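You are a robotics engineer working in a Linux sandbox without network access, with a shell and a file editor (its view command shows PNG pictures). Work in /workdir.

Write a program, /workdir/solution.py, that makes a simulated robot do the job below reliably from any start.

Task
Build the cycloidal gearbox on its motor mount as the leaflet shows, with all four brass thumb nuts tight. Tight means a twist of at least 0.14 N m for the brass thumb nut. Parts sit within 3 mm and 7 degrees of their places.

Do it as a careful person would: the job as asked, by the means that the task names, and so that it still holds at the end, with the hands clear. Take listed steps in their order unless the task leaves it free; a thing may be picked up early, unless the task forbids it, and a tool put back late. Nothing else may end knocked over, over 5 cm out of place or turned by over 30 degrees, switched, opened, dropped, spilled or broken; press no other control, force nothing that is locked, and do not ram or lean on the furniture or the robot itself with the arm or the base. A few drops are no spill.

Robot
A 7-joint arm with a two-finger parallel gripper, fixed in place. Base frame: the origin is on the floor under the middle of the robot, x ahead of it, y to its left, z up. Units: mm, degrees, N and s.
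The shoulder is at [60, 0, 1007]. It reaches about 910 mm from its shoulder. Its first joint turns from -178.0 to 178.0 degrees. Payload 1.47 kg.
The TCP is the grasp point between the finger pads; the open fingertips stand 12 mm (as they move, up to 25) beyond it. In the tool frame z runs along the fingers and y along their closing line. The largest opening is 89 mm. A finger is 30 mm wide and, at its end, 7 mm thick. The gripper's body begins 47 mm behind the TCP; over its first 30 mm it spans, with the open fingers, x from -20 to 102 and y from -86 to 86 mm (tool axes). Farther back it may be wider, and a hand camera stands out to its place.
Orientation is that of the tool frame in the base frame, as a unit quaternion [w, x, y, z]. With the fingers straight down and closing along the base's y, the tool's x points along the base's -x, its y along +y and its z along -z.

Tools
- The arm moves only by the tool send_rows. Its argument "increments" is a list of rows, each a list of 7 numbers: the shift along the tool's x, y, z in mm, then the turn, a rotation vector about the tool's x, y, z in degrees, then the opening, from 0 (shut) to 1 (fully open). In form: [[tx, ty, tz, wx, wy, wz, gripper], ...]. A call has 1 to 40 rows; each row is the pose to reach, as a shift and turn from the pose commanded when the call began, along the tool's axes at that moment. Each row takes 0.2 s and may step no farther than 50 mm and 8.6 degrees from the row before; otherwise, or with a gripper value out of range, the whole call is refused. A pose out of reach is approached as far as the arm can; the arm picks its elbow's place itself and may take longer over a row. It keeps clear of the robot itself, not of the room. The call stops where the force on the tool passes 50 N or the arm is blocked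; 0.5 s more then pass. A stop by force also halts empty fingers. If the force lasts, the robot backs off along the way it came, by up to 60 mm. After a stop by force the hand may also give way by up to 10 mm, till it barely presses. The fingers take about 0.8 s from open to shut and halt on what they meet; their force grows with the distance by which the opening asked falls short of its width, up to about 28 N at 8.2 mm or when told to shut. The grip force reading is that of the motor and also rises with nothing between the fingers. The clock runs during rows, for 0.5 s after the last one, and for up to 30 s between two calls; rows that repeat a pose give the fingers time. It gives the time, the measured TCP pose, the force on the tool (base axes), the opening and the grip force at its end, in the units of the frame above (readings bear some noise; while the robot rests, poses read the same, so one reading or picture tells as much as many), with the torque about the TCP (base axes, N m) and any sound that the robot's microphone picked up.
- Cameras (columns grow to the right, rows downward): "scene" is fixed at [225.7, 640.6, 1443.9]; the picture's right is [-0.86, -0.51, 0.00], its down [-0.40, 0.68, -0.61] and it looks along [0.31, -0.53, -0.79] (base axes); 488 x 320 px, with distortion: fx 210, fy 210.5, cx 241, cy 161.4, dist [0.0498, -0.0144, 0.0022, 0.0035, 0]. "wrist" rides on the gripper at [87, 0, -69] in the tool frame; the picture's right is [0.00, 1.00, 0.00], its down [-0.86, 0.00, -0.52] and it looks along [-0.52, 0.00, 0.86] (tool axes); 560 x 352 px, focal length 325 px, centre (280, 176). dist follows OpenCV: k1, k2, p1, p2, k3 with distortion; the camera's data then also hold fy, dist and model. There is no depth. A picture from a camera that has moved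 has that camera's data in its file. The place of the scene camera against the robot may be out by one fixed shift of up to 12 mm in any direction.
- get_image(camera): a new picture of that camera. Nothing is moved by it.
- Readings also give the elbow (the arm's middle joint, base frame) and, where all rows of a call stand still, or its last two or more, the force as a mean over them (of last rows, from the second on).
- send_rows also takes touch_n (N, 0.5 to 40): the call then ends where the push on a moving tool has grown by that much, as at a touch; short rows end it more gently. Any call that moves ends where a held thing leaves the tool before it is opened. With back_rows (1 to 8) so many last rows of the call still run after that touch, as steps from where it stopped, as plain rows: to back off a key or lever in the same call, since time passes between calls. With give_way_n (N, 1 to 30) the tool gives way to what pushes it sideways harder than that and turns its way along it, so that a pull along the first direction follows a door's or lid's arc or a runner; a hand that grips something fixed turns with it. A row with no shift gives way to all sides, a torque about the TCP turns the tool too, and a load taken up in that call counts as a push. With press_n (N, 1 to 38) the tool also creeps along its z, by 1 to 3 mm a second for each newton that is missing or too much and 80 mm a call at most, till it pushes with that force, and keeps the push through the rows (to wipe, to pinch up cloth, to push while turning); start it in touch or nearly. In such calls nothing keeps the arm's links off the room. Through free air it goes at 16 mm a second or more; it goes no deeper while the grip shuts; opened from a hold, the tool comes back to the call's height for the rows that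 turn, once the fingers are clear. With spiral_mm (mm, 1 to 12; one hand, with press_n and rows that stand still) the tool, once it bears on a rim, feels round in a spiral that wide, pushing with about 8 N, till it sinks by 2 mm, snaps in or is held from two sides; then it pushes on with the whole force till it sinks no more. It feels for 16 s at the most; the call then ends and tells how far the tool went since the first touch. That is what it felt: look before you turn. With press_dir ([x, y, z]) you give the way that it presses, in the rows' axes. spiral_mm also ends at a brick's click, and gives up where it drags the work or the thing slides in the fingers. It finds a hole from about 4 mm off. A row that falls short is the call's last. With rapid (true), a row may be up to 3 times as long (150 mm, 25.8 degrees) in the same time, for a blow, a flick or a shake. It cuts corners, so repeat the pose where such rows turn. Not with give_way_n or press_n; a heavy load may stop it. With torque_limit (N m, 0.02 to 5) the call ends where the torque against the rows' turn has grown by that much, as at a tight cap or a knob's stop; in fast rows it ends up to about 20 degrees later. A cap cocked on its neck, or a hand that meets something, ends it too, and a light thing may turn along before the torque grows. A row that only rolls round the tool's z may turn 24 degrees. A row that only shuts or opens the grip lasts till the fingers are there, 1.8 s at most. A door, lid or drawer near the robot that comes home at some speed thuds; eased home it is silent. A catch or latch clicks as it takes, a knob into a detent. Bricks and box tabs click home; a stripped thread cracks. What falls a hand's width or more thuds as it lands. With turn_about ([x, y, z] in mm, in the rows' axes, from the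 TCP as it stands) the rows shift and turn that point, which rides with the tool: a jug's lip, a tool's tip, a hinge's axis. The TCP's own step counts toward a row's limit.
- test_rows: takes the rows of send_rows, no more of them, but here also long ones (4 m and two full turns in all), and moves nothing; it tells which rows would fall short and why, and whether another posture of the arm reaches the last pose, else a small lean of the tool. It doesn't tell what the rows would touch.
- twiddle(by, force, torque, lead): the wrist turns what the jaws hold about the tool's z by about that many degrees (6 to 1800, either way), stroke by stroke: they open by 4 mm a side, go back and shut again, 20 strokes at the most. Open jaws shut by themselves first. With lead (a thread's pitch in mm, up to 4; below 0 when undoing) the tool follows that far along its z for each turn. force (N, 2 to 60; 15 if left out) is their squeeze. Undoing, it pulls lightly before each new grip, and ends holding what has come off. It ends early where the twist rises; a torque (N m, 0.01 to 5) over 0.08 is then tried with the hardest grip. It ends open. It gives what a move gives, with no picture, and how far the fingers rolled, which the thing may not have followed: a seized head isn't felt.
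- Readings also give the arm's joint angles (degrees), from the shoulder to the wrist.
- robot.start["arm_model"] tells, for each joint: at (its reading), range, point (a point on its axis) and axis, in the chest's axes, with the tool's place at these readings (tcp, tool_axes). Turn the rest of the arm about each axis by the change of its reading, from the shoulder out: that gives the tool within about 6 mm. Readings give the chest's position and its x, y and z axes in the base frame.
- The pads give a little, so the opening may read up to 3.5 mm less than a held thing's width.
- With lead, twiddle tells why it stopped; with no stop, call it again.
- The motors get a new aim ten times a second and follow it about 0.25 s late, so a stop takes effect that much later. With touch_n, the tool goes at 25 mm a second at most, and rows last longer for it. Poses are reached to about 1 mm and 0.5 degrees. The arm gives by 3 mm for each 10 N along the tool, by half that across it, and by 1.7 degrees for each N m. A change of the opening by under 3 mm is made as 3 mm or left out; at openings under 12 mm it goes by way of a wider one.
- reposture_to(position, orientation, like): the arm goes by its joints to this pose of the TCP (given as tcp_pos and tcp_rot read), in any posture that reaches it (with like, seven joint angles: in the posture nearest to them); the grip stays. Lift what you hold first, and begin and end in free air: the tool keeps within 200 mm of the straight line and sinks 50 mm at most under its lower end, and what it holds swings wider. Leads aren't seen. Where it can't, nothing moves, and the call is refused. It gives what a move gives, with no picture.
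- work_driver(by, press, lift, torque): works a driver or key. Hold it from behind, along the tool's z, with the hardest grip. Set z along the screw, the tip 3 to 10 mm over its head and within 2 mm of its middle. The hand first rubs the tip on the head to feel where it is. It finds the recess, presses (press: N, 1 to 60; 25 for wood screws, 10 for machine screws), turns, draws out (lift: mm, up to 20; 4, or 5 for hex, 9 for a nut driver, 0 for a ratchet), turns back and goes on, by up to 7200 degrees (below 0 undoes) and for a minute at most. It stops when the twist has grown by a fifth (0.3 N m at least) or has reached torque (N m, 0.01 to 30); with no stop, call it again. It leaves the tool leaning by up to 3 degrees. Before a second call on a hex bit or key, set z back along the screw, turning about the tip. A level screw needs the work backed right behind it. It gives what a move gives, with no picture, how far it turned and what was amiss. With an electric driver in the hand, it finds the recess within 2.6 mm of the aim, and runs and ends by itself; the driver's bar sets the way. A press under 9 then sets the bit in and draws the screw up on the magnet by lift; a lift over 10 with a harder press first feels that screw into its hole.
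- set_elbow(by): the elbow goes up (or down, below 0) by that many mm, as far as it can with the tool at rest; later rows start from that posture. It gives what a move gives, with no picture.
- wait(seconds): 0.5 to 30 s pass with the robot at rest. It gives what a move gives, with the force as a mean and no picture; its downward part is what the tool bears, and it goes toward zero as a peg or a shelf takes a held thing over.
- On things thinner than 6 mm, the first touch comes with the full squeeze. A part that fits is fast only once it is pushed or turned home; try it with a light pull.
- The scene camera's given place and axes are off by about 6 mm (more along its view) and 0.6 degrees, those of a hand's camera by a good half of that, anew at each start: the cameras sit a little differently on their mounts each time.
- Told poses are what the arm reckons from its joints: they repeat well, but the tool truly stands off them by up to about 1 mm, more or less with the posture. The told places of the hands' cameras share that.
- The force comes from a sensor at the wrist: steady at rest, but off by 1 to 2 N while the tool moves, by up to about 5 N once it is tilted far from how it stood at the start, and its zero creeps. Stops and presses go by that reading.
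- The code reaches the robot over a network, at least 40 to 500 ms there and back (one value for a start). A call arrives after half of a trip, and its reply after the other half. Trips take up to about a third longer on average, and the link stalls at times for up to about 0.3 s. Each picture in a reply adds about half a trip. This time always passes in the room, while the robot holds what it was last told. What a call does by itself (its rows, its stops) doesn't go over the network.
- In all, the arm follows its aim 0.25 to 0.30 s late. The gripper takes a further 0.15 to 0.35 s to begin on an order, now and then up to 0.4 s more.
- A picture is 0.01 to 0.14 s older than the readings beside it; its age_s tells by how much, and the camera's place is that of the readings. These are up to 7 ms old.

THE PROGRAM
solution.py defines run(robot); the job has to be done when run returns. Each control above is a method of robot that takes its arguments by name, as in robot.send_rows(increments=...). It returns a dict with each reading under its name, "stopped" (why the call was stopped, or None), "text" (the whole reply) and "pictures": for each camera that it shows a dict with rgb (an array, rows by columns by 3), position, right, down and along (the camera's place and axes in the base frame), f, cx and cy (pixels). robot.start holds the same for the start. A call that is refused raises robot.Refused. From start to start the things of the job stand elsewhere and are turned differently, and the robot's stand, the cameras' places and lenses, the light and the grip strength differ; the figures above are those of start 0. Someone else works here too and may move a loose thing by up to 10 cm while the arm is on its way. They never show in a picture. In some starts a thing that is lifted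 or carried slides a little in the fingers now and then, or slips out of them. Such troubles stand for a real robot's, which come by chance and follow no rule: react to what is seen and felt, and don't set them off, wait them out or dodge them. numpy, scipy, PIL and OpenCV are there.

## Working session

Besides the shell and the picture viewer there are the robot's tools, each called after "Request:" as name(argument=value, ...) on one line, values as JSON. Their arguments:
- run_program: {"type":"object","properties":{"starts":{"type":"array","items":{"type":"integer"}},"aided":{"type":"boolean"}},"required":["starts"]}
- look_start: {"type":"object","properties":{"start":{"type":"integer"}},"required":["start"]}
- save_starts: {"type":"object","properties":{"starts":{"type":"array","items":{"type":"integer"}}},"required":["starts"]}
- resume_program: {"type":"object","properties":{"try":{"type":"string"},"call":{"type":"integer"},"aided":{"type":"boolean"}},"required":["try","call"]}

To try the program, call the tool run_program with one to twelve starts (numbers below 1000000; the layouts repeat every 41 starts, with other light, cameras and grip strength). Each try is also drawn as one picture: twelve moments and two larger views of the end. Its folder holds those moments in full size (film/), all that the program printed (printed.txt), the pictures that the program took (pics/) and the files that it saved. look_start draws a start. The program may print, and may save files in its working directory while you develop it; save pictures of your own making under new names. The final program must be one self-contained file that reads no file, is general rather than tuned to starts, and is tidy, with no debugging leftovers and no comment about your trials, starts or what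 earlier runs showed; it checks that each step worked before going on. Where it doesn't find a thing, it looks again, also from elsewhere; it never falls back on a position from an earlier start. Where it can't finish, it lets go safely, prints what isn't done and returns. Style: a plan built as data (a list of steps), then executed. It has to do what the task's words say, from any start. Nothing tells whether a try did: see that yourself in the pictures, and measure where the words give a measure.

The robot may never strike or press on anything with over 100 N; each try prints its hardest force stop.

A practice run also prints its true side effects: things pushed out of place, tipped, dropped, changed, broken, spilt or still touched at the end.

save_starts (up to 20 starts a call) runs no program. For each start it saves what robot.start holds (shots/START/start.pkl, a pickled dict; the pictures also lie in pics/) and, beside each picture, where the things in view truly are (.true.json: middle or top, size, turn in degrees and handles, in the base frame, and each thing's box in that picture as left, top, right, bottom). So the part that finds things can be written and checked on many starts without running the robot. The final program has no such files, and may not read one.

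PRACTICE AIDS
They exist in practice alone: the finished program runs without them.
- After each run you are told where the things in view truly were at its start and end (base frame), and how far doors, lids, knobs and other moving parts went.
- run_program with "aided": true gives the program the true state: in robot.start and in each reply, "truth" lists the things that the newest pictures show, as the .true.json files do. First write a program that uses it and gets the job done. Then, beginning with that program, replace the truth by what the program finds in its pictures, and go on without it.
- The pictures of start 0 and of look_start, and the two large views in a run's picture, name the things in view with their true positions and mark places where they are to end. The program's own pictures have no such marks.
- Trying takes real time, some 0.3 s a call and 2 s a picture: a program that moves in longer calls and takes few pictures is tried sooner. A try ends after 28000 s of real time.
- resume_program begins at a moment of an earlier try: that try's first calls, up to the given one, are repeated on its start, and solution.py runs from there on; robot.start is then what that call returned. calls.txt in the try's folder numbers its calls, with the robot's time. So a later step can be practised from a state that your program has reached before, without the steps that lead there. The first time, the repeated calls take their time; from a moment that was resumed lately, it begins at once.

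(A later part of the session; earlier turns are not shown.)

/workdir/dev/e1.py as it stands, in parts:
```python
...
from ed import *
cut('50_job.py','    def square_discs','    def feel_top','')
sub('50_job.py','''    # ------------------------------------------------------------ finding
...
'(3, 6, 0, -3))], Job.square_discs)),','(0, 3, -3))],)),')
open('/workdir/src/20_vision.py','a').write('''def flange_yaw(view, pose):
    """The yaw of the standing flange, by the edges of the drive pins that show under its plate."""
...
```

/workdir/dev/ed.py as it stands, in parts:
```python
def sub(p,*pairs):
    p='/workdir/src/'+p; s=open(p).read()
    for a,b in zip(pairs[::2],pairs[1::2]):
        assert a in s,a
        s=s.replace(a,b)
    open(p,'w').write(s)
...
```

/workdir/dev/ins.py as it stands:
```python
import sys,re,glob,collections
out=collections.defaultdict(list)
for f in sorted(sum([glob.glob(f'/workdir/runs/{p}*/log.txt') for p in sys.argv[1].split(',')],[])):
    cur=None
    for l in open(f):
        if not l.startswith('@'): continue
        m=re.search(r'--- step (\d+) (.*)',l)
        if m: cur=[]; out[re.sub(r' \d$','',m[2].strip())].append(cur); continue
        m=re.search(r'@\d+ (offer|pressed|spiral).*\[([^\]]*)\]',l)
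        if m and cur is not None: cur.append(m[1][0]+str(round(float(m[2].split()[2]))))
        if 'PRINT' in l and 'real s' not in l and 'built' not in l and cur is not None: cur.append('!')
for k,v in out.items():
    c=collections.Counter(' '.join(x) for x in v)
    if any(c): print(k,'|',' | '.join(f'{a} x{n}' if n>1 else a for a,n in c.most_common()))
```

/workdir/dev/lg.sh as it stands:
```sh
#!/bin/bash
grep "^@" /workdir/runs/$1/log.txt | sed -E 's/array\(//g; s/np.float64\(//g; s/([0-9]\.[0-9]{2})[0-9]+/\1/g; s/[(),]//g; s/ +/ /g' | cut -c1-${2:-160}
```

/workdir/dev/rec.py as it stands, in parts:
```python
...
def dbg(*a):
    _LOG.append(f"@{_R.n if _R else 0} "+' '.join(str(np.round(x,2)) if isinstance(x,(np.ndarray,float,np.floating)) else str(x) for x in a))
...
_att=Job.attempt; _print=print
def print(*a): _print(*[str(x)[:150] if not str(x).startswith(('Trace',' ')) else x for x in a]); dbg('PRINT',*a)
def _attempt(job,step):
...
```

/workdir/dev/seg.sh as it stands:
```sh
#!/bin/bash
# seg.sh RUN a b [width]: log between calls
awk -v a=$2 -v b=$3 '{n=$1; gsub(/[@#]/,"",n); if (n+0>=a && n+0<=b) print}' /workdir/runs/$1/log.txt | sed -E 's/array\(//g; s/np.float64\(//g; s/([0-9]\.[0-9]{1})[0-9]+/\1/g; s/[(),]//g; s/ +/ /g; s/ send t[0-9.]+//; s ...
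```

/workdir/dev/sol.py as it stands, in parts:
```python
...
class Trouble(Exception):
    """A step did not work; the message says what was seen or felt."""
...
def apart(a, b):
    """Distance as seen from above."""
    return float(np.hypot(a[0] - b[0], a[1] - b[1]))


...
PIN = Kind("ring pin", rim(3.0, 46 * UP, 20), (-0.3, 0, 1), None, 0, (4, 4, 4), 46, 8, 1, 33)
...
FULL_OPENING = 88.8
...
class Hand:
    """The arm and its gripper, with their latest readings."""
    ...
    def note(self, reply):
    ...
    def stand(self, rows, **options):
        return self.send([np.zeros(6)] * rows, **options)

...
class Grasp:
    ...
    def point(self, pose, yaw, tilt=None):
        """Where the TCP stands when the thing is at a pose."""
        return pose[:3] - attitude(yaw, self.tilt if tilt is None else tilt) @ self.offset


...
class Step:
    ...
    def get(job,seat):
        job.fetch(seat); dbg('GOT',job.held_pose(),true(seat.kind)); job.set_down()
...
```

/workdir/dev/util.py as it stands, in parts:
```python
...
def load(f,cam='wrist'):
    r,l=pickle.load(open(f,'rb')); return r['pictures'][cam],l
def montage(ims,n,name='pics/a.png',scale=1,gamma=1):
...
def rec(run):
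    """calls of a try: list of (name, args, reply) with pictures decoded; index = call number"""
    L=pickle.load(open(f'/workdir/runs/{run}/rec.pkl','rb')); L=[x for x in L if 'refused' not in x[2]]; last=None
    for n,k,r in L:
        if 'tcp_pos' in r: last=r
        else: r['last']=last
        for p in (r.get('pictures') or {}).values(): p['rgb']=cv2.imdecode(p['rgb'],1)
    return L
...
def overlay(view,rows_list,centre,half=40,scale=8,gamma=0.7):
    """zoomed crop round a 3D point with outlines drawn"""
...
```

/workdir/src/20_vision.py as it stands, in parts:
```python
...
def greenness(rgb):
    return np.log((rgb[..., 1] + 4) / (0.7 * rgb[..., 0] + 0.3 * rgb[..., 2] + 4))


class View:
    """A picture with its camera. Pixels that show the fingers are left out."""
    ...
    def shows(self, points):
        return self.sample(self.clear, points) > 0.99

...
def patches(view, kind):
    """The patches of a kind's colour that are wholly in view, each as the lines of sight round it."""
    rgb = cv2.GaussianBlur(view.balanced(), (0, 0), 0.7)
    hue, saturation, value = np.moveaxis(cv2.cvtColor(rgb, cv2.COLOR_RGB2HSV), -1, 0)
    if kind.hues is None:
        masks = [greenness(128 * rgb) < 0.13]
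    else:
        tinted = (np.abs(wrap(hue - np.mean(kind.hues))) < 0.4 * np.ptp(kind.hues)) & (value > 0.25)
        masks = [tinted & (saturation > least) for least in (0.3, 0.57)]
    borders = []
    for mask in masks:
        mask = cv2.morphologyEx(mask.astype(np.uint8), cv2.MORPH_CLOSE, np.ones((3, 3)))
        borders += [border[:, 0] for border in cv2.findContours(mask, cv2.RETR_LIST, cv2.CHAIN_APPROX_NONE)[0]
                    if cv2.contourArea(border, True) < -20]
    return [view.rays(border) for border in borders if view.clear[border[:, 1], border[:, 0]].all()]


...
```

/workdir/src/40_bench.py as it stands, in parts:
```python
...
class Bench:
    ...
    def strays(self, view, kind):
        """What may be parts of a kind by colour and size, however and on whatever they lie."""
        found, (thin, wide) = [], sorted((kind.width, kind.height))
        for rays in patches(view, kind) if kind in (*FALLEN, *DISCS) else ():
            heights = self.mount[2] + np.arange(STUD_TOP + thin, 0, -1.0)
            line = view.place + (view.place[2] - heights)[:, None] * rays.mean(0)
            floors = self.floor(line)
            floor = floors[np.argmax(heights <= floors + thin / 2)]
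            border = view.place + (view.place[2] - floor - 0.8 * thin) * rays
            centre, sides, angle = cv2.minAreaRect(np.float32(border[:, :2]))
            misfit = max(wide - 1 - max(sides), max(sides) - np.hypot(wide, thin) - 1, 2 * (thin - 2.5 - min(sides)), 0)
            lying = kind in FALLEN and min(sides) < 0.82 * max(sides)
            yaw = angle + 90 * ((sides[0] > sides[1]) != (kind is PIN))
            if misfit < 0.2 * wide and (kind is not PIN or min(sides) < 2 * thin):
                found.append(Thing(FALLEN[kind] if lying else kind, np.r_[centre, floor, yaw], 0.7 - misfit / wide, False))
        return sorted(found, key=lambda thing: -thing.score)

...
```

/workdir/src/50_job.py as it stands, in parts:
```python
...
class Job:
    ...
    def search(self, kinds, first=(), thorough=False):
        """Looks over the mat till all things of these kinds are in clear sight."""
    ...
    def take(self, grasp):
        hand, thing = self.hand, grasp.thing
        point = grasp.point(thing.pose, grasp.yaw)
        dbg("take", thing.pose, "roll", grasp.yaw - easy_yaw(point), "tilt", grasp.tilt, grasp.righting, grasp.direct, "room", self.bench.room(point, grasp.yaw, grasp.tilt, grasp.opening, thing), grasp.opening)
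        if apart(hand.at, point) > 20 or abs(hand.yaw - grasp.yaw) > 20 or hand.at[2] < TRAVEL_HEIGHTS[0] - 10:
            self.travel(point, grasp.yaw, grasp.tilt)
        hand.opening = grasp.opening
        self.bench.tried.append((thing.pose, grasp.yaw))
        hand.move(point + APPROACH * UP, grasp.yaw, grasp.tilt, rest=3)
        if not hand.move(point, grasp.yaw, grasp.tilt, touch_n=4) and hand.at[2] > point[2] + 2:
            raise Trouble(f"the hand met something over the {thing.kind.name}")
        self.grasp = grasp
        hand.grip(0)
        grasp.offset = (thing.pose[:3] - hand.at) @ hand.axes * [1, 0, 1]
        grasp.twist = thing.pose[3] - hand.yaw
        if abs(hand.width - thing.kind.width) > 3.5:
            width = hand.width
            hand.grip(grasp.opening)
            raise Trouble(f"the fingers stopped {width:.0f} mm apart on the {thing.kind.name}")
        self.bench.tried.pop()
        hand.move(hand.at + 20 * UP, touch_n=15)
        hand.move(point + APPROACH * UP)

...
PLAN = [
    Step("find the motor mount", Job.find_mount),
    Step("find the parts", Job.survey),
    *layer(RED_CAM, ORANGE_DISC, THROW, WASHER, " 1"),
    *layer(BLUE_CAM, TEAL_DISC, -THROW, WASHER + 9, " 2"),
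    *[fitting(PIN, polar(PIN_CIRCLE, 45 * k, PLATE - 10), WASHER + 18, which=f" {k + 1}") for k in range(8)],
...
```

```bash
cd /workdir && python3 - <<'E'
import sys; sys.path.insert(0,'dev')
from ed import *
sub('20_vision.py','masks = [greenness(128 * rgb) < 0.13]','masks = [(greenness(128 * rgb) < 0.13, 3)]',
'masks = [tinted & (saturation > least) for least in (0.3, 0.57)]','masks = [(tinted & (saturation > least), gap) for least, gap in ((0.3, 3), (0.57, 3), (0.25, 13))]',
'for mask in masks:','for mask, gap in masks:','np.ones((3, 3)))','np.ones((gap, gap)))')
sub('40_bench.py','min(sides) < 0.82 * max(sides)','min(sides) / max(sides) < 0.54 + thin / wide / 2')
sub('50_job.py','''and hand.at[2] > point[2] + 2:''','''and hand.at[2] > point[2] + (2 if thing.square else 5):''',
'''        if abs(hand.width - thing.kind.width) > 3.5:''','''        if abs(hand.width - thing.kind.width) > (3.5 if thing.square else 8):''')
E
cat > dev/t_slip.py <<'E'

_S=dict(left=0,way=None,rng=None)
_send=Hand.send; _take=Job.take; _att0=Job.attempt; _offer=Job.offer
def _a(job,step):
    _S['left']=DROPS.get(PLAN.index(step),0); _S['job']=job; return _att0(job,step)
def _t(job,grasp):
    _take(job,grasp); _S['way']=None
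    if _S['rng'] is None: _S['rng']=np.random.default_rng(int(job.bench.mount[0]*100)+SEED)
    if grasp.direct and _S['left']:
        _S['left']-=1; _S['way']=_S['rng'].uniform(0,apart(job.hand.at,job.bench.mount)+40)
def _o(job,*a): _S['way']=None; return _offer(job,*a)
def _s(h,rows,**o):
    if _S['way'] is not None and h.holding:
        d=[np.linalg.norm(r[:3]) for r in rows]
        if d[-1]>_S['way']:
            k=max(0,int(np.argmax(np.array(d)>_S['way']))-1); _S['way']=None; g=(h.width+6)/FULL_OPENING; kind=_S['job'].grasp.thing.kind
            rows=(list(rows)+[rows[-1]]*5)[:k+5]
            h.note(h.robot.send_rows(increments=[[*map(float,r),g*(i>=k)] for i,r in enumerate(rows)])); h.width=0; h.stand(8)
            r=h.robot.get_image(camera='scene'); T=[t for t in r.get('truth') or [] if kind.name.split()[0] in t['name'] and kind.name.split()[-1] in t['name']]
            dbg('DROP',kind.name,0.0,h.at,'->',' '.join(f"{[int(c) for c in t['centre']]}t{t['tilt']}" for t in sorted(T,key=lambda t:np.linalg.norm(h.at-t['centre'])) if kind is not PIN or t['tilt']>10))
            raise Trouble('dropped')
        _S['way']-=d[-1]
    return _send(h,rows,**o)
Hand.send=_s; Job.take=_t; Job.attempt=_a; Job.offer=_o
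SEED=0
DROPS={i:2 for i in range(2,8)}; SKIP=range(8,22)
E
cat > dev/slips.py <<'E'
import sys,re,glob,numpy as np
for f in sorted(glob.glob(f'/workdir/runs/{sys.argv[1]}*/log.txt')):
    log=open(f).read(); M=np.array(re.search(r'mount \[([^\]]*)\]',log)[1].split(),float); print('==',f.split('/')[3],M.round())
    for m in re.finditer(r'@(\d+) DROP (\w+ \w+) ([\d.]+) \[([^\]]*)\] ->(.*)',log):
        rest=log[m.end():]; e=re.search(r'@(\d+) (DROP|--- step|PRINT real)',rest); seg=rest[:e.start()]
        A=''.join(x[0] if x!='PRINT' else '!' for x in re.findall(r' (?:A )?(Up|Lying|Skew|PRINT)',seg))[1:]
        if A in('U','U!') and len(sys.argv)<3: print('.',end=''); continue
        print(m[1],m[2][:6],m[5].replace(', ',','),A,'n',int(e[1])-int(m[1]))
    print()
E
sed -i "s/^def print(\*a): _print(/def print(*a): str(a[0]).endswith('dropped') or _print(/" dev/rec.py
./build.sh dev/t_slip.py
```

```text
(no output)
```

Request:
run_program(starts=[1,3,6,18,22,7,9,12], aided=true)

```text
start 1: the program ran to its end; ended at 944 s after 466 calls; force stops 0; side effects: none; picture: runs/025_start1/film.png
truly, at the start (base frame, mm): red cam middle [578.0, 241.0, 744.0], turned 102.0 degrees; bronze bush middle [234.0, 384.0, 744.0], turned -142.0 degrees; orange lobed disc middle [447.0, 98.0, 744.0], turned -130.0 degrees; blue cam middle [509.0, 454.0, 744.0], turned -85.0 degrees; bronze bush middle [534.0, 319.0, 744.0], turned -17.0 degrees; teal lobed disc middle [441.0, 247.0, 744.0], turned 65.0 degrees; dark output flange middle [328.0, 308.0, 766.0], turned 37.0 degrees; square gearbox cover middle [160.0, 466.0, 752.0], turned -150.0 degrees; brass thumb nut middle [469.0, 493.0, 747.0], turned -81.0 degrees; brass thumb nut middle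 [187.0, 572.0, 747.0], turned -105.0 degrees; brass thumb nut middle [399.0, 618.0, 747.0], turned -87.0 degrees; brass thumb nut middle [375.0, 575.0, 747.0], turned 5.0 degrees
truly, at the end (base frame, mm): orange lobed disc middle [417.0, 414.0, 806.0], turned 163.0 degrees; blue cam middle [414.0, 416.0, 815.0], turned -45.0 degrees; bronze bush middle [413.0, 417.0, 815.0], turned 148.0 degrees; teal lobed disc middle [413.0, 418.0, 815.0], turned -69.0 degrees; dark output flange middle [328.0, 308.0, 766.0], turned 37.0 degrees; square gearbox cover middle [160.0, 466.0, 752.0], turned -150.0 degrees; brass thumb nut middle [469.0, 493.0, 747.0], turned -81.0 degrees; brass thumb nut middle [187.0, 572.0, 747.0], turned -105.0 degrees; brass thumb nut middle [399.0, 618.0, 747.0], turned -87.0 degrees; brass thumb nut middle [375.0, 575.0, 747.0], turned 5.0 degrees; wooden pin block middle [278.0, 577.0, 750.0], turned -49.0 degrees; gearbox leaflet middle [675.0, 526.0, 873.0], turned -36.0 degrees
fit red cam: the hand cannot get at the red cam
fit red cam: the hand cannot get at the red cam
fit red cam: the red cam stays 13 mm over its seat
fit bronze bush 1: the fingers hold nothing
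fit blue cam: the fingers hold nothing
The gearbox is built and its four thumb nuts are tight.
real s 841 cpu 52

start 3: the program ran to its end; ended at 196 s after 88 calls; force stops 0; side effects: none; picture: runs/025_start3/film.png
truly, at the start (base frame, mm): bronze bush middle [640.0, -422.0, 744.0], turned -95.0 degrees; orange lobed disc middle [379.0, -411.0, 744.0], turned -34.0 degrees; bronze bush middle [632.0, -226.0, 744.0], turned 168.0 degrees; teal lobed disc middle [529.0, -439.0, 744.0], turned -43.0 degrees; steel ring pin middle [571.0, 138.0, 768.0], turned -75.0 degrees; steel ring pin middle [579.0, 109.0, 768.0], turned -75.0 degrees; steel ring pin middle [587.0, 80.0, 768.0], turned -75.0 degrees; steel ring pin middle [594.0, 51.0, 768.0], turned -75.0 degrees; steel ring pin middle [602.0, 146.0, 768.0], turned -75.0 degrees; steel ring pin middle [610.0, 117.0, 768.0], turned -75.0 degrees; steel ring pin middle [618.0, 88.0, 768.0], turned -75.0 degrees; steel ring pin middle [625.0, 59.0, 768.0], turned -75.0 degrees; dark output flange middle [679.0, -162.0, 766.0], turned 149.0 degrees; square gearbox cover middle [447.0, 69.0, 752.0], turned -88.0 degrees; brass thumb nut middle [444.0, -70.0, 747.0], turned -3.0 degrees; brass thumb nut middle [574.0, -44.0, 747.0], turned -20.0 degrees
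truly, at the end (base frame, mm): red cam middle [479.0, -209.0, 748.0], turned 6.0 degrees; bronze bush middle [640.0, -422.0, 744.0], turned -95.0 degrees; orange lobed disc middle [379.0, -411.0, 744.0], turned -34.0 degrees; blue cam middle [516.0, -290.0, 744.0], turned 111.0 degrees; bronze bush middle [632.0, -226.0, 744.0], turned 168.0 degrees; teal lobed disc middle [529.0, -439.0, 744.0], turned -43.0 degrees; dark output flange middle [679.0, -162.0, 766.0], turned 149.0 degrees; square gearbox cover middle [447.0, 69.0, 752.0], turned -88.0 degrees; brass thumb nut middle [444.0, -70.0, 747.0], turned -3.0 degrees; brass thumb nut middle [574.0, -44.0, 747.0], turned -20.0 degrees; brass thumb nut middle [622.0, -84.0, 747.0], turned 141.0 degrees; brass thumb nut middle [560.0, -323.0, 747.0], turned 156.0 degrees; wooden pin block middle [598.0, 98.0, 750.0], turned -75.0 degrees; gearbox leaflet middle [840.0, -218.0, 873.0], turned -93.0 degrees
fit red cam: the hand cannot get at the red cam
fit red cam: the hand cannot get at the red cam
fit red cam: the hand cannot get at the red cam
fit red cam: the hand cannot get at the red cam
fit red cam: the hand cannot get at the red cam
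Not done: fit red cam; fit bronze bush 1; fit orange disc; fit blue cam; fit bronze bush 2; fit teal disc; fit ring pin 1; fit ring pin 2; fit ring pin 3; fit r
real s 205 cpu 33

start 6: the program ran to its end; ended at 1305 s after 696 calls; force stops 0; side effects: none; picture: runs/025_start6/film.png
truly, at the start (base frame, mm): red cam middle [671.0, 339.0, 744.0], turned 127.0 degrees; bronze bush middle [562.0, 68.0, 744.0], turned -25.0 degrees; orange lobed disc middle [654.0, 182.0, 744.0], turned 154.0 degrees; blue cam middle [673.0, 58.0, 744.0], turned -37.0 degrees; bronze bush middle [767.0, 121.0, 744.0], turned 128.0 degrees; teal lobed disc middle [459.0, 151.0, 744.0], turned 99.0 degrees; steel ring pin middle [427.0, 519.0, 768.0], turned -73.0 degrees; steel ring pin middle [436.0, 490.0, 768.0], turned -73.0 degrees; steel ring pin middle [445.0, 461.0, 768.0], turned -73.0 degrees; steel ring pin middle [453.0, 433.0, 768.0], turned -73.0 degrees; steel ring pin middle [458.0, 528.0, 768.0], turned -73.0 degrees; steel ring pin middle [467.0, 499.0, 768.0], turned -73.0 degrees; steel ring pin middle [475.0, 471.0, 768.0], turned -73.0 degrees; steel ring pin middle [484.0, 442.0, 768.0], turned -73.0 degrees; dark output flange middle [703.0, 264.0, 766.0], turned -37.0 degrees; square gearbox cover middle [325.0, 329.0, 752.0], turned 171.0 degrees
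truly, at the end (base frame, mm): red cam middle [522.0, 308.0, 806.0], turned -43.0 degrees; bronze bush middle [552.0, 238.0, 748.0], turned 73.0 degrees; orange lobed disc middle [523.0, 307.0, 806.0], turned 109.0 degrees; bronze bush middle [523.0, 308.0, 806.0], turned 167.0 degrees; teal lobed disc middle [459.0, 151.0, 744.0], turned 99.0 degrees; steel ring pin middle [427.0, 519.0, 768.0], turned -73.0 degrees; steel ring pin middle [436.0, 490.0, 768.0], turned -73.0 degrees; steel ring pin middle [445.0, 461.0, 768.0], turned -73.0 degrees; steel ring pin middle [453.0, 433.0, 768.0], turned -73.0 degrees; steel ring pin middle [458.0, 528.0, 768.0], turned -73.0 degrees; steel ring pin middle [467.0, 499.0, 768.0], turned -73.0 degrees; steel ring pin middle [475.0, 471.0, 768.0], turned -73.0 degrees; steel ring pin middle [484.0, 442.0, 768.0], turned -73.0 degrees; dark output flange middle [703.0, 264.0, 766.0], turned -37.0 degrees; square gearbox cover middle [325.0, 329.0, 752.0], turned 171.0 degrees; brass thumb nut middle [428.0, 259.0, 747.0], turned 56.0 degrees
fit orange disc: the hand met something over the orange disc
fit orange disc: the hand met something over the orange disc
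fit orange disc: the hand met something over the orange disc
fit orange disc: the hand met something over the orange disc
fit blue cam: no loose blue cam is found
fit blue cam: no loose blue cam is found
fit blue cam: no loose blue cam is found
fit blue cam: no loose blue cam is found
fit blue cam: no loose blue cam is found
Not done: fit blue cam; fit bronze bush 2; fit teal disc; fit ring pin 1; fit ring pin 2; fit ring pin 3; fit ring pin 4; fit ring pin 5; fit ring pin 6; fit ri
real s 1010 cpu 149

start 18: the program ran to its end; ended at 1042 s after 615 calls; force stops 0; side effects: none; picture: runs/025_start18/film.png
truly, at the start (base frame, mm): orange lobed disc middle [318.0, -220.0, 744.0], turned -146.0 degrees; blue cam middle [401.0, -482.0, 744.0], turned -153.0 degrees; bronze bush middle [591.0, -133.0, 744.0], turned 33.0 degrees; teal lobed disc middle [529.0, -326.0, 744.0], turned 138.0 degrees; steel ring pin middle [535.0, 60.0, 768.0], turned -70.0 degrees; steel ring pin middle [545.0, 32.0, 768.0], turned -70.0 degrees; steel ring pin middle [555.0, 4.0, 768.0], turned -70.0 degrees; steel ring pin middle [566.0, -25.0, 768.0], turned -70.0 degrees; steel ring pin middle [565.0, 71.0, 768.0], turned -70.0 degrees; steel ring pin middle [575.0, 43.0, 768.0], turned -70.0 degrees; steel ring pin middle [585.0, 15.0, 768.0], turned -70.0 degrees; steel ring pin middle [596.0, -14.0, 768.0], turned -70.0 degrees; dark output flange middle [531.0, -421.0, 766.0], turned 160.0 degrees; square gearbox cover middle [383.0, 83.0, 752.0], turned 87.0 degrees; brass thumb nut middle [446.0, -25.0, 747.0], turned 154.0 degrees; brass thumb nut middle [478.0, 74.0, 747.0], turned -9.0 degrees
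truly, at the end (base frame, mm): red cam middle [487.0, -152.0, 806.0], turned -93.0 degrees; bronze bush middle [380.0, -132.0, 744.0], turned -178.0 degrees; orange lobed disc middle [487.0, -152.0, 806.0], turned 116.0 degrees; blue cam middle [514.0, -194.0, 749.0], turned -147.0 degrees; bronze bush middle [487.0, -152.0, 806.0], turned -18.0 degrees; teal lobed disc middle [529.0, -326.0, 744.0], turned 138.0 degrees; steel ring pin middle [555.0, 4.0, 768.0], turned -70.0 degrees; steel ring pin middle [566.0, -25.0, 768.0], turned -70.0 degrees; steel ring pin middle [596.0, -14.0, 768.0], turned -70.0 degrees; dark output flange middle [531.0, -421.0, 766.0], turned 160.0 degrees; square gearbox cover middle [383.0, 83.0, 752.0], turned 87.0 degrees; brass thumb nut middle [446.0, -25.0, 747.0], turned 154.0 degrees; brass thumb nut middle [478.0, 74.0, 747.0], turned -9.0 degrees; brass thumb nut middle [320.0, -19.0, 747.0], turned 157.0 degrees; wooden pin block middle [565.0, 23.0, 750.0], turned -70.0 degrees; gearbox leaflet middle [771.0, -120.0, 873.0], turned -84.0 degrees
fit blue cam: no loose blue cam is found
fit blue cam: no loose blue cam is found
fit blue cam: no loose blue cam is found
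fit blue cam: no loose blue cam is found
fit blue cam: no loose blue cam is found
Not done: fit blue cam; fit bronze bush 2; fit teal disc; fit ring pin 1; fit ring pin 2; fit ring pin 3; fit ring pin 4; fit ring pin 5; fit ring pin 6; fit ri
real s 849 cpu 146

start 22: the program ran to its end; ended at 641 s after 296 calls; force stops 0; side effects: none; picture: runs/025_start22/film.png
truly, at the start (base frame, mm): red cam middle [572.0, 67.0, 744.0], turned -95.0 degrees; bronze bush middle [752.0, 2.0, 744.0], turned -48.0 degrees; orange lobed disc middle [522.0, -202.0, 744.0], turned 2.0 degrees; blue cam middle [486.0, -32.0, 744.0], turned 160.0 degrees; bronze bush middle [689.0, -147.0, 744.0], turned 73.0 degrees; teal lobed disc middle [782.0, -126.0, 744.0], turned 70.0 degrees; steel ring pin middle [353.0, 0.0, 768.0], turned 3.0 degrees; steel ring pin middle [383.0, 1.0, 768.0], turned 3.0 degrees; steel ring pin middle [413.0, 3.0, 768.0], turned 3.0 degrees; steel ring pin middle [443.0, 5.0, 768.0], turned 3.0 degrees; steel ring pin middle [351.0, 32.0, 768.0], turned 3.0 degrees; steel ring pin middle [381.0, 33.0, 768.0], turned 3.0 degrees; steel ring pin middle [411.0, 35.0, 768.0], turned 3.0 degrees; steel ring pin middle [441.0, 37.0, 768.0], turned 3.0 degrees; dark output flange middle [807.0, 107.0, 766.0], turned 5.0 degrees; square gearbox cover middle [323.0, -116.0, 752.0], turned -139.0 degrees
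truly, at the end (base frame, mm): red cam middle [602.0, -13.0, 806.0], turned 3.0 degrees; bronze bush middle [602.0, -13.0, 806.0], turned -47.0 degrees; orange lobed disc middle [578.0, -98.0, 753.0], turned -114.0 degrees; blue cam middle [486.0, -32.0, 744.0], turned 160.0 degrees; bronze bush middle [664.0, -104.0, 744.0], turned 67.0 degrees; teal lobed disc middle [782.0, -126.0, 744.0], turned 70.0 degrees; steel ring pin middle [353.0, 0.0, 768.0], turned 3.0 degrees; steel ring pin middle [383.0, 1.0, 768.0], turned 3.0 degrees; steel ring pin middle [413.0, 3.0, 768.0], turned 3.0 degrees; steel ring pin middle [443.0, 5.0, 768.0], turned 3.0 degrees; steel ring pin middle [351.0, 32.0, 768.0], turned 3.0 degrees; steel ring pin middle [381.0, 33.0, 768.0], turned 3.0 degrees; steel ring pin middle [411.0, 35.0, 768.0], turned 3.0 degrees; steel ring pin middle [441.0, 37.0, 768.0], turned 3.0 degrees; dark output flange middle [807.0, 107.0, 766.0], turned 5.0 degrees; square gearbox cover middle [323.0, -116.0, 752.0], turned -139.0 degrees
fit orange disc: no loose orange disc is found
fit orange disc: no loose orange disc is found
fit orange disc: no loose orange disc is found
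fit orange disc: no loose orange disc is found
fit orange disc: no loose orange disc is found
Not done: fit orange disc; fit blue cam; fit bronze bush 2; fit teal disc; fit ring pin 1; fit ring pin 2; fit ring pin 3; fit ring pin 4; fit ring pin 5; fit r
real s 502 cpu 54

start 7: the program ran to its end; ended at 1131 s after 603 calls; force stops 0; side effects: none; picture: runs/025_start7/film.png
truly, at the start (base frame, mm): red cam middle [819.0, 162.0, 744.0], turned -68.0 degrees; bronze bush middle [764.0, 322.0, 744.0], turned -34.0 degrees; orange lobed disc middle [684.0, 297.0, 744.0], turned 122.0 degrees; blue cam middle [851.0, 284.0, 744.0], turned 1.0 degrees; bronze bush middle [590.0, 202.0, 744.0], turned 91.0 degrees; teal lobed disc middle [626.0, 128.0, 744.0], turned 18.0 degrees; square gearbox cover middle [460.0, 319.0, 752.0], turned 102.0 degrees; brass thumb nut middle [354.0, 521.0, 747.0], turned -111.0 degrees; brass thumb nut middle [288.0, 505.0, 747.0], turned -153.0 degrees; brass thumb nut middle [380.0, 392.0, 747.0], turned -171.0 degrees; brass thumb nut middle [654.0, 452.0, 747.0], turned 96.0 degrees
truly, at the end (base frame, mm): red cam middle [593.0, 378.0, 806.0], turned -47.0 degrees; orange lobed disc middle [592.0, 378.0, 806.0], turned 6.0 degrees; blue cam middle [540.0, 208.0, 744.0], turned -56.0 degrees; bronze bush middle [593.0, 378.0, 806.0], turned -76.0 degrees; steel ring pin middle [446.0, 528.0, 768.0], turned -60.0 degrees; steel ring pin middle [461.0, 502.0, 768.0], turned -60.0 degrees; steel ring pin middle [476.0, 476.0, 768.0], turned -60.0 degrees; steel ring pin middle [491.0, 450.0, 768.0], turned -60.0 degrees; steel ring pin middle [474.0, 544.0, 768.0], turned -60.0 degrees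; steel ring pin middle [489.0, 518.0, 768.0], turned -60.0 degrees; steel ring pin middle [504.0, 492.0, 768.0], turned -60.0 degrees; steel ring pin middle [519.0, 466.0, 768.0], turned -60.0 degrees; dark output flange middle [682.0, 510.0, 766.0], turned -128.0 degrees; square gearbox cover middle [460.0, 319.0, 752.0], turned 102.0 degrees; brass thumb nut middle [354.0, 521.0, 747.0], turned -111.0 degrees; brass thumb nut middle [288.0, 505.0, 747.0], turned -153.0 degrees
fit bronze bush 2: the arm did not get to [591. 380. 859. 213.   0.]: out of reach
fit bronze bush 2: the fingers stopped 7 mm apart on the bronze bush
fit bronze bush 2: the fingers stopped 8 mm apart on the bronze bush
fit bronze bush 2: the fingers stopped 8 mm apart on the bronze bush
fit bronze bush 2: the fingers stopped 8 mm apart on the bronze bush
fit bronze bush 2: the fingers stopped 8 mm apart on the bronze bush
fit bronze bush 2: the fingers stopped 8 mm apart on the bronze bush
Not done: fit bronze bush 2; fit teal disc; fit ring pin 1; fit ring pin 2; fit ring pin 3; fit ring pin 4; fit ring pin 5; fit ring pin 6; fit ring pin 7; fit 
real s 873 cpu 74

start 9: the program ran to its end; ended at 731 s after 377 calls; force stops 0; side effects: none; picture: runs/025_start9/film.png
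truly, at the start (base frame, mm): red cam middle [609.0, 353.0, 744.0], turned -11.0 degrees; bronze bush middle [436.0, 146.0, 744.0], turned -32.0 degrees; orange lobed disc middle [704.0, 173.0, 744.0], turned -179.0 degrees; blue cam middle [526.0, 218.0, 744.0], turned 174.0 degrees; bronze bush middle [484.0, 109.0, 744.0], turned -40.0 degrees; teal lobed disc middle [521.0, 17.0, 744.0], turned -41.0 degrees; steel ring pin middle [317.0, 501.0, 768.0], turned -21.0 degrees; steel ring pin middle [345.0, 491.0, 768.0], turned -21.0 degrees; steel ring pin middle [373.0, 480.0, 768.0], turned -21.0 degrees; steel ring pin middle [401.0, 469.0, 768.0], turned -21.0 degrees; steel ring pin middle [328.0, 531.0, 768.0], turned -21.0 degrees; steel ring pin middle [356.0, 520.0, 768.0], turned -21.0 degrees; steel ring pin middle [384.0, 510.0, 768.0], turned -21.0 degrees; steel ring pin middle [412.0, 499.0, 768.0], turned -21.0 degrees; dark output flange middle [648.0, 242.0, 766.0], turned -50.0 degrees; square gearbox cover middle [359.0, 286.0, 752.0], turned 158.0 degrees
truly, at the end (base frame, mm): orange lobed disc middle [486.0, 343.0, 806.0], turned 0.0 degrees; blue cam middle [484.0, 346.0, 815.0], turned -45.0 degrees; bronze bush middle [484.0, 346.0, 815.0], turned -150.0 degrees; teal lobed disc middle [485.0, 347.0, 815.0], turned -123.0 degrees; steel ring pin middle [373.0, 480.0, 768.0], turned -21.0 degrees; steel ring pin middle [401.0, 469.0, 768.0], turned -21.0 degrees; steel ring pin middle [412.0, 499.0, 768.0], turned -21.0 degrees; dark output flange middle [648.0, 242.0, 766.0], turned -50.0 degrees; square gearbox cover middle [359.0, 286.0, 752.0], turned 158.0 degrees; brass thumb nut middle [504.0, 511.0, 747.0], turned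 -143.0 degrees; brass thumb nut middle [282.0, 350.0, 747.0], turned 24.0 degrees; brass thumb nut middle [556.0, 182.0, 747.0], turned 60.0 degrees; brass thumb nut middle [612.0, 300.0, 747.0], turned 39.0 degrees; wooden pin block middle [364.0, 500.0, 750.0], turned -21.0 degrees; gearbox leaflet middle [720.0, 554.0, 873.0], turned -39.0 degrees
The gearbox is built and its four thumb nuts are tight.
real s 644 cpu 47

start 12: the program ran to its end; ended at 864 s after 422 calls; force stops 0; side effects: none; picture: runs/025_start12/film.png
truly, at the start (base frame, mm): red cam middle [645.0, -218.0, 744.0], turned -6.0 degrees; bronze bush middle [440.0, -419.0, 744.0], turned -48.0 degrees; orange lobed disc middle [286.0, -88.0, 744.0], turned -165.0 degrees; bronze bush middle [307.0, -410.0, 744.0], turned -154.0 degrees; teal lobed disc middle [299.0, -336.0, 744.0], turned 62.0 degrees; steel ring pin middle [556.0, 69.0, 768.0], turned -85.0 degrees; steel ring pin middle [559.0, 39.0, 768.0], turned -85.0 degrees; steel ring pin middle [561.0, 9.0, 768.0], turned -85.0 degrees; steel ring pin middle [564.0, -21.0, 768.0], turned -85.0 degrees; steel ring pin middle [588.0, 72.0, 768.0], turned -85.0 degrees; steel ring pin middle [591.0, 42.0, 768.0], turned -85.0 degrees; steel ring pin middle [593.0, 12.0, 768.0], turned -85.0 degrees; steel ring pin middle [596.0, -18.0, 768.0], turned -85.0 degrees; dark output flange middle [320.0, -189.0, 766.0], turned -126.0 degrees; square gearbox cover middle [403.0, 58.0, 752.0], turned -117.0 degrees; brass thumb nut middle [408.0, 179.0, 747.0], turned -87.0 degrees
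truly, at the end (base frame, mm): orange lobed disc middle [488.0, -151.0, 806.0], turned 159.0 degrees; blue cam middle [487.0, -148.0, 815.0], turned -90.0 degrees; bronze bush middle [487.0, -148.0, 815.0], turned 165.0 degrees; teal lobed disc middle [488.0, -148.0, 815.0], turned 141.0 degrees; steel ring pin middle [564.0, -21.0, 768.0], turned -85.0 degrees; dark output flange middle [320.0, -189.0, 766.0], turned -126.0 degrees; square gearbox cover middle [403.0, 58.0, 752.0], turned -117.0 degrees; brass thumb nut middle [353.0, -92.0, 747.0], turned 46.0 degrees; wooden pin block middle [576.0, 25.0, 750.0], turned -85.0 degrees; gearbox leaflet middle [776.0, -80.0, 873.0], turned -92.0 degrees
fit bronze bush 1: the fingers hold nothing
The gearbox is built and its four thumb nuts are tight.
real s 702 cpu 50
```

```bash
cd /workdir && python3 dev/slips.py 025 | cut -c1-120
```

```text
== 025_start1 [416. 416. 740. 315.]
.66 red ca  [397,376,804]t0 !!UU!U n 89
..231 orange  [386,445,805]t176 UU n 34
..322 blue c  [505,426,744]t0 U!U n 35
...
Traceback (most recent call last):
  File "/workdir/dev/slips.py", line 5, in <module>
    rest=log[m.end():]; e=re.search(r'@(\d+) (DROP|--- step|PRINT real)',rest); seg=rest[:e.start()]
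                                                                                          ^^^^^^^
AttributeError: 'NoneType' object has no attribute 'start'
```

```bash
cd /workdir && sed -i 's/PRINT real/PRINT Not|PRINT The/' dev/slips.py && python3 dev/slips.py 025 | cut -c1-120
cat > dev/last.py <<'E'
# last.py RUN word a b ... : crops of the pictures between calls a..b round the true place of a part (nearest pictures)
import sys; sys.path.insert(0,'/workdir/dev')
from util import *; import sol as S
ims=[]
for arg in sys.argv[1:]:
    run,pt,a,b=arg.split(':'); L=rec(run); lens=pickle.load(open(sorted(glob.glob(f'/workdir/runs/{run}/state_3?.pkl'))[0],'rb'))['lens']; c=np.array(pt.split(','),float)
    vs=[(r['n'],S.View(r['pictures']['wrist'],lens,88.8)) for n,k,r in L if n=='get_image' and int(a)<=r['n']<=int(b) and 'wrist' in r['pictures']]
    for n,v in [x for x in vs if x[1].shows(c[None])[0]][:4]:
        im=overlay(v,[np.r_[c,0,0,0][None]],c,half=60,scale=2,gamma=0.8); cv2.putText(im,f"{run[9:]} #{n}",(2,12),0,0.45,(255,255,0)); ims.append(im)
montage(ims,6)
E
```

```text
== 025_start1 [416. 416. 740. 315.]
.66 red ca  [397,376,804]t0 !!UU!U n 89
..231 orange  [386,445,805]t176 UU n 34
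..322 blue c  [505,426,744]t0 U!U n 35
....
== 025_start12 [ 489. -151.  741.  270.]
...119 bronze  [439,-225,747]t15 [452,-356,744]t0 U!U n 30
162 orange  [484,-149,813]t18 UU n 34
..253 blue c  [463,-235,744]t180 UU n 47
312 bronze  [487,-152,806]t0 [470,-179,811]t44 SU n 37
...
== 025_start18 [ 487. -149.  740.  270.]
.......213 blue c  [514,-194,749]t0 !!!!! n 402

== 025_start22 [600. -13. 741.  -0.]
....168 orange  [598,-53,805]t176 UU n 47
215 orange  [578,-98,753]t161 !!!!! n 81

== 025_start3 [ 538. -150.  740.  270.]
.61 red ca  [479,-209,748]t90 L!L!L!L!L! n 27

== 025_start6 [522. 309. 741. 315.]
..103 bronze  [555,242,748]t158 UU n 28
..182 orange  [583,245,752]t16 U!U!U!U!UU n 81
.290 blue c  [539,277,749]t180 !!!!! n 406

== 025_start7 [592. 379. 740. 315.]
.......284 blue c  [607,269,748]t90 LU n 46

== 025_start9 [486. 345. 740. 315.]
........256 bronze  [488,311,811]t50 [487,343,806]t0 SU n 45
...
```

```bash
cd /workdir && python3 dev/last.py 025_start18:514,-194,749:213:240 025_start22:578,-98,753:215:230 025_start3:479,-209,748:61:70 025_start6:539,277,749:290:320 025_start6:583,245,752:182:190 025_start7:591,380,815:330:600; dev/seg.sh 025_start7 330 385 | grep -v "j7=[-0-9.]* $"; dev/seg.sh 025_start1 66 140 | grep -v "j7=[-0-9.]* $"| grep -v "touch_n': 1[05]"
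```

```text
@330 --- step 6 fit bronze bush 2
@347 search ['bronze*' 590 365 0.6]
 #349 [559.3 343.2 947.5] F[-0.3 0.4 1.2] w88.8 j3=2.4 j7=-0.1 {'touch_n': 10} 
@350 look 0.2
@350 A Skew [594.5 374.9 810.9 122.3] 0.6
@350 take [594.5 374.9 810.9 122.3] roll -2.7 tilt 0 0 False room 3.3 38
 #353 [594.8 375.4 838.1] F[-0.2 0.5 0.6] w38.0 j3=2.2 j7=3.7 {'touch_n': 4} 
 #355 [594.4 375.6 857.8] F[-0.4 0.6 0.4] w16.0 j3=2.2 j7=3.6 {'touch_n': 15} 
@355 PRINT fit bronze bush 2: the arm did not get to [591. 380. 859. 213. 0.]: out of reach
 #356 [593.4 376.0 918.3] F[-0.1 0.8 0.1] w16.0 j3=2.4 j7=3.6 {'touch_n': 25} 
 #359 [540.2 207.1 776.2] F[0.0 0.7 0.4] w16.0 j3=-2.6 j7=-1.3 {'touch_n': 4} 
 #360 [540.0 207.7 767.7] F[-0.2 0.4 0.9] w16.0 j3=-2.5 j7=-1.3 {'touch_n': 1.5} row 5: TOUCH
@360 set down [540.2 207.8 739.8 112.6] roll 0.0 0
 #366 [504.6 192.7 876.3] F[-0.2 0.7 1.5] w88.8 j3=-1.6 j7=0.8 {'touch_n': 10} 
@382 search ['bronze*' 588 366 0.7]
 #384 [556.9 344.1 946.8] F[-0.2 0.7 1.1] w88.8 j3=5.9 j7=1.1 {'touch_n': 10} 
@385 look 0.4
@385 A Skew [592.9 377.1 810.9 68.6 ] 0.7
@385 take [592.9 377.1 810.9 68.6 ] roll 3.3 tilt 0 0 False room 3.3 38
@66 DROP red cam 0.0 [417. 414.2 885.3] -> [397 376 804]t0
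@66 PRINT fit red cam: dropped
 #67 [417.4 413.7 945.5] F[0.0 0.1 -0.4] w0.0 j3=-7.2 j7=13.1 {'touch_n': 25} 
 #69 [415.6 416.2 840.9] F[-0.1 0.1 -0.1] w10.8 j3=-5.8 j7=12.8 {'touch_n': 3} 
 #70 [415.7 416.4 831.9] F[0.0 0.2 0.0] w10.8 j3=-5.6 j7=12.7 {'touch_n': 2} 
@71 felt nothing
@74 search ['red ca' 392 367 0.7]
@74 PRINT fit red cam: the hand cannot get at the red cam
@76 search ['red ca' 392 368 0.7]
@76 PRINT fit red cam: the hand cannot get at the red cam
@78 search ['red ca' 397 376 0.7]
@81 look 0.8
@81 A Up [397.9 376.8 800.1 209.3]
@81 take [397.9 376.8 800.1 209.3] roll -68.7 tilt 0 0 False room 2.8 30
 #85 [397.6 376.9 828.1] F[0.0 0.2 -0.2] w29.5 j3=4.7 j7=70.2 {'touch_n': 4} 
 #92 [543.6 228.3 776.9] F[0.0 0.3 -0.2] w16.1 j3=-0.7 j7=-0.7 {'touch_n': 4} 
 #93 [544.0 228.3 768.3] F[0.0 0.4 0.0] w16.1 j3=-0.7 j7=-0.7 {'touch_n': 1.5} row 5: TOUCH
@93 set down [544.6 228.6 740.0 255.2] roll 0.0 0
@100 look 0.8
@100 A Up [545.2 230.4 740.1 254.2]
@100 take [545.2 230.4 740.1 254.2] roll -21.1 tilt 0 0 True room 35.9 30
 #104 [545.2 230.2 767.4] F[-0.3 0.1 -0.2] w30.5 j3=3.1 j7=22.4 {'touch_n': 4} 
 #113 [417.5 414.6 852.1] F[0.1 0.1 0.2] w16.1 j3=20.2 j7=-8.8 {'touch_n': 1.6} row 14: TOUCH
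@113 offer [ 0.3 -0.1 22.9 ]
 #114 [417.6 414.4 851.9] F[-0.9 -1.3 2.9] w16.1 j3=20.2 j7=-8.8 {'press_n': 3 'press_dir': [0.0 -0.0 0.9]} 
@115 pressed [ 0.4 -0.4 22.6 ]
 #116 [417.5 413.9 845.6] F[0.5 0.9 0.9] w16.1 j3=20.2 j7=-9.0 {'press_n': 3 'press_dir': [0.0 -0.0 0.9] 'spiral_mm': 3} row 3: it sank and bears agai
@116 spiral [ 0.1 -0.7 16.4 ]
 #117 [417.4 414.0 841.8] F[-0.9 1.2 0.5] w16.1 j3=20.2 j7=-9.1 {'press_n': 3 'press_dir': [0.0 0.0 0.9] 'spiral_mm': 4.5} row 3: it sank and bears ag
@117 spiral [ 0.0 -0.6 12.6 ]
@117 PRINT fit red cam: the red cam stays 13 mm over its seat
 #118 [417.6 414.0 901.9] F[-0.4 0.2 -0.2] w16.1 j3=21.3 j7=-10.4 {'touch_n': 25} 
 #121 [544.5 228.5 775.8] F[-0.3 0.4 0.1] w16.1 j3=7.7 j7=4.0 {'touch_n': 4} 
 #122 [544.4 228.7 767.0] F[-0.4 0.3 0.4] w16.1 j3=7.5 j7=4.2 {'touch_n': 1.5} row 6: TOUCH
@122 set down [544.6 228.7 739.7 275.4] roll 0.0 0
 #129 [415.9 416.6 840.4] F[-0.5 0.2 0.2] w11.3 j3=19.3 j7=7.1 {'touch_n': 3} 
 #130 [416.2 416.6 831.7] F[-0.4 0.3 0.1] w11.3 j3=19.1 j7=7.4 {'touch_n': 2} 
@131 felt nothing
@134 look 0.8
@134 A Up [544.3 230. 740.1 287.8]
@134 take [544.3 230. 740.1 287.8] roll 2.4 tilt 0 0 True room 35.8 30
 #136 [544.2 230.1 767.6] F[-0.1 0.0 0.0] w30.5 j3=8.8 j7=2.3 {'touch_n': 4} 
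```

View /workdir/pics/a.png

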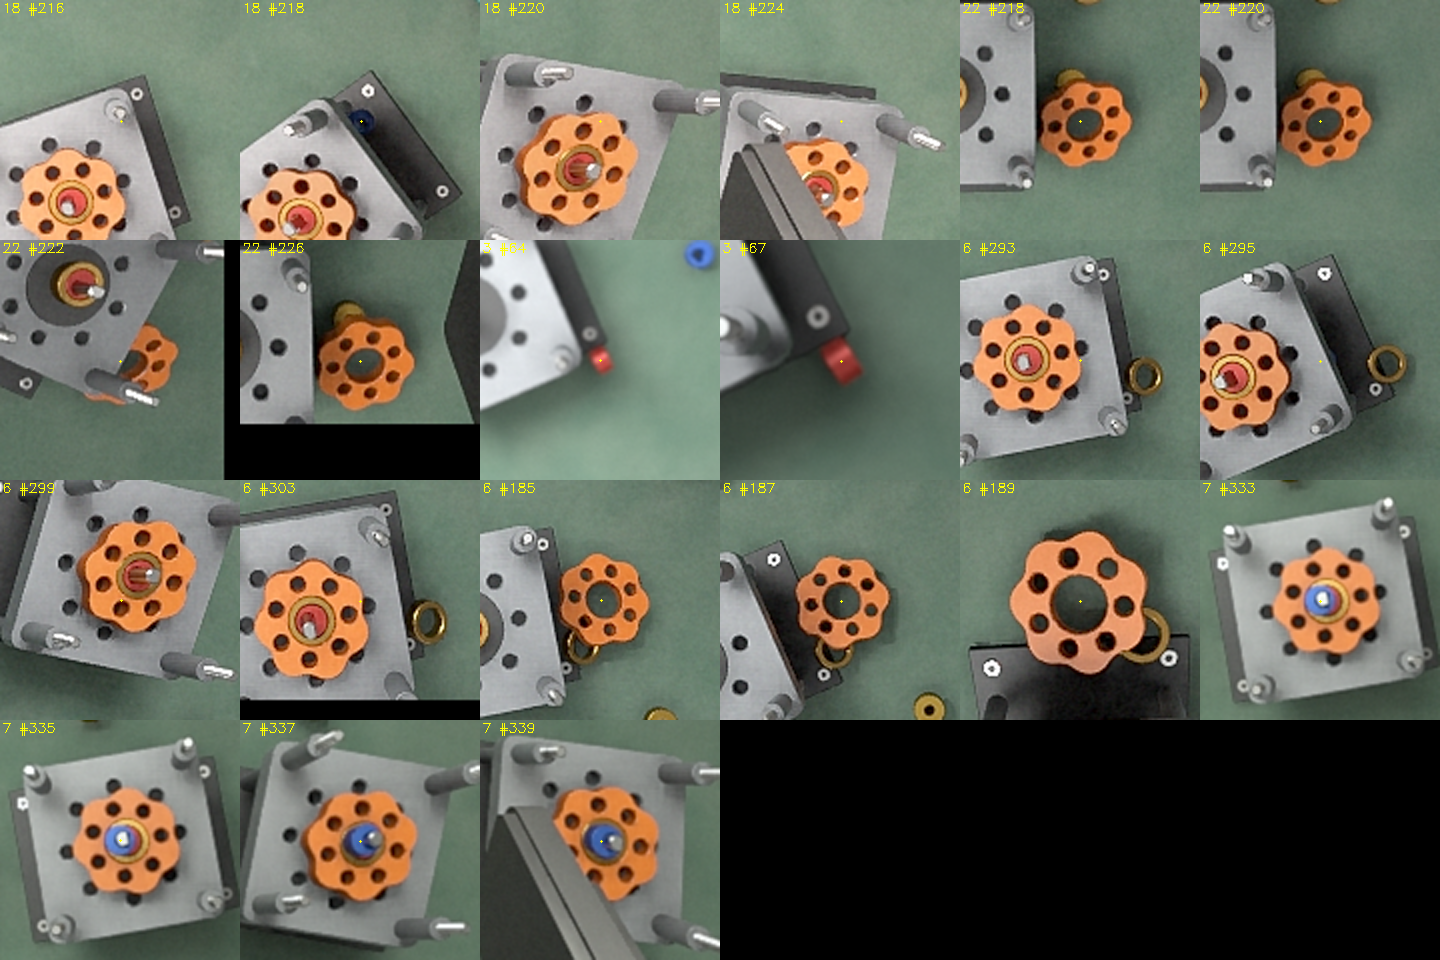

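```bash
cd /workdir && dev/lg.sh 025_start7 130 | sed -n '/step 3/,/step 4/p' | grep -v "take\|look\|offer\|felt"; python3 - <<'E'
import sys; sys.path.insert(0,'/workdir/dev')
from util import *
L=pickle.load(open('runs/025_start7/rec.pkl','rb')); seen={}
for n,k,r in L:
    for t in r.get('truth') or []:
        if 'bush' in t['name'] and t['centre'][2]<760: seen.setdefault((*t['centre'],t['tilt']),[]).append(r.get('n'))
for k,v in seen.items(): print(k,v[0],v[-1])
E
python3 dev/ins.py 025 | cut -c1-700; python3 dev/yaws.py 025_start{1,9,12,7,18,6} | grep cam | cut -c1-200; grep -h nudge runs/025*/log.txt
```

```text
@99 --- step 3 fit bronze bush 1
@102 A Up [765.23 321.2 740.18 0. ]
@112 set down [516.67 215.29 740.17 5.09] roll 0.0 -20
@118 A Up [517.04 214.35 740.18 0. ]
@128 DROP bronze bush 0.0 [592.8 378.2 894.4] -> [583 339 749]t180 [590 202 744]t0
@128 PRINT fit bronze bush 1: dropped
@143 search ['bronze' 590 200 0.87 'bronze*' 530 436 0.59]
@145 A Up [590.33 200.94 740.18 -0. ]
@155 DROP bronze bush 0.0 [594. 377.4 892.2] -> [583 339 749]t180 [586 292 744]t0
@155 PRINT fit bronze bush 1: dropped
@172 search ['bronze' 586 290 0.82 'bronze*' 530 436 0.59]
@174 A Up [587.22 290.82 740.18 0. ]
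@190 --- step 4 fit orange disc
(764.0, 322.0, 744.0, 0) None 104
(590.0, 202.0, 744.0, 0) None 147
(765.0, 321.0, 745.0, 0) 105 105
(517.0, 214.0, 751.0, 0) 111 111
(516.0, 215.0, 745.0, 0) 112 112
(516.0, 215.0, 744.0, 0) 113 120
(517.0, 215.0, 745.0, 1) 121 121
(583.0, 339.0, 749.0, 180) 126 593
(590.0, 201.0, 745.0, 1) 148 148
(586.0, 292.0, 744.0, 0) 153 176
(588.0, 292.0, 745.0, 0) 177 177
fit red cam | ! ! ! ! o23 p23 s16 s13 ! o22 p19 s12 s3 | ! ! o22 p21 s1 | ! ! o23 p11 s0 | ! ! o20 p8 s0 | ! ! ! ! ! ! ! ! | ! ! o22 p22 s0 | ! ! o23 p23 s0 | ! ! o24 p23 s0
fit bronze bush | ! ! o0 x5 | ! ! ! o9 p9 s0 | ! ! o9 p9 s0 | ! ! ! o0 | ! ! o9 p1 | ! ! o8 p0 | ! ! ! ! ! ! ! !
fit orange disc | ! ! o0 x2 | ! ! o15 p14 s9 s2 | ! ! o9 p8 s0 | ! ! ! ! ! ! ! ! | ! ! ! ! ! ! o9 p9 s0 | ! ! o9 p9 s0
fit blue cam | ! ! ! ! ! ! ! ! x2 | ! ! ! o13 p8 s-1 | ! ! o13 p13 s-1 | ! ! o14 p13 s0 | ! ! o14 p14 s0
fit teal disc | ! ! o15 p9 s-3 | ! ! o0 | ! ! o8 p0
  red cam s2#113:6 s2#117:5 s2#145:-7 s2#150:-4 s2#154:-3 s3#210:4 s4#282:3 s4#283:4 s4#286:3 s4#288:5 s4#289:3 s4#290:2 s4#291:1 s4#292:0
  blue cam s5#348:-7 s5#351:-6 s5#356:-5 s6#403:-6 s7#455:-5 s7#457:-4 s7#458:0
  red cam s2#78:-2 s4#184:0 s6#273:-1 s6#274:0
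  blue cam s5#238:3 s6#273:2 s7#365:0
  red cam s2#78:1 s2#86:3 s4#173:1 s4#174:0 s4#214:2 s4#216:1 s4#218:-2 s4#219:-1
  blue cam s5#292:4 s6#325:2 s6#366:0 s6#367:-1 s7#414:0
  red cam s2#93:-2
  blue cam s5#321:-3 s6#354:-2
  red cam s2#78:-1 s2#80:-2 s2#85:-1 s4#178:-2 s4#179:0 s4#180:-2 s4#181:-3
  red cam s2#82:0 s2#84:-1 s3#149:2 s4#251:3 s4#255:2
@290 nudge [-0.85  0.42  0.5 ] [ 3.04 -0.2   0.4 ]
@459 nudge [-0.07  0.64  0.3 ] [ 2.55 -2.26  1.8 ]
@219 nudge [-2.   0.5  0.2] [ 0.7 -0.8 -0.3]
@415 nudge [-0.  -0.8 -0.1] [2.8 1.4 0.9]
@179 nudge [-1.6  0.1  0.1] [2.5 0.9 2.9]
@256 nudge [-1.77  0.63 -0.1 ] [ 0.5  -0.64  1.  ]
@232 nudge [-0.92 -0.35 -0.4 ] [-0.42 -0.42  0.7 ]
@185 nudge [-0.14  0.28  0.  ] [ 1.7  -0.57 -0.2 ]
@370 nudge [-0.28  0.57  0.2 ] [ 1.2   0.21 -0.2 ]
```

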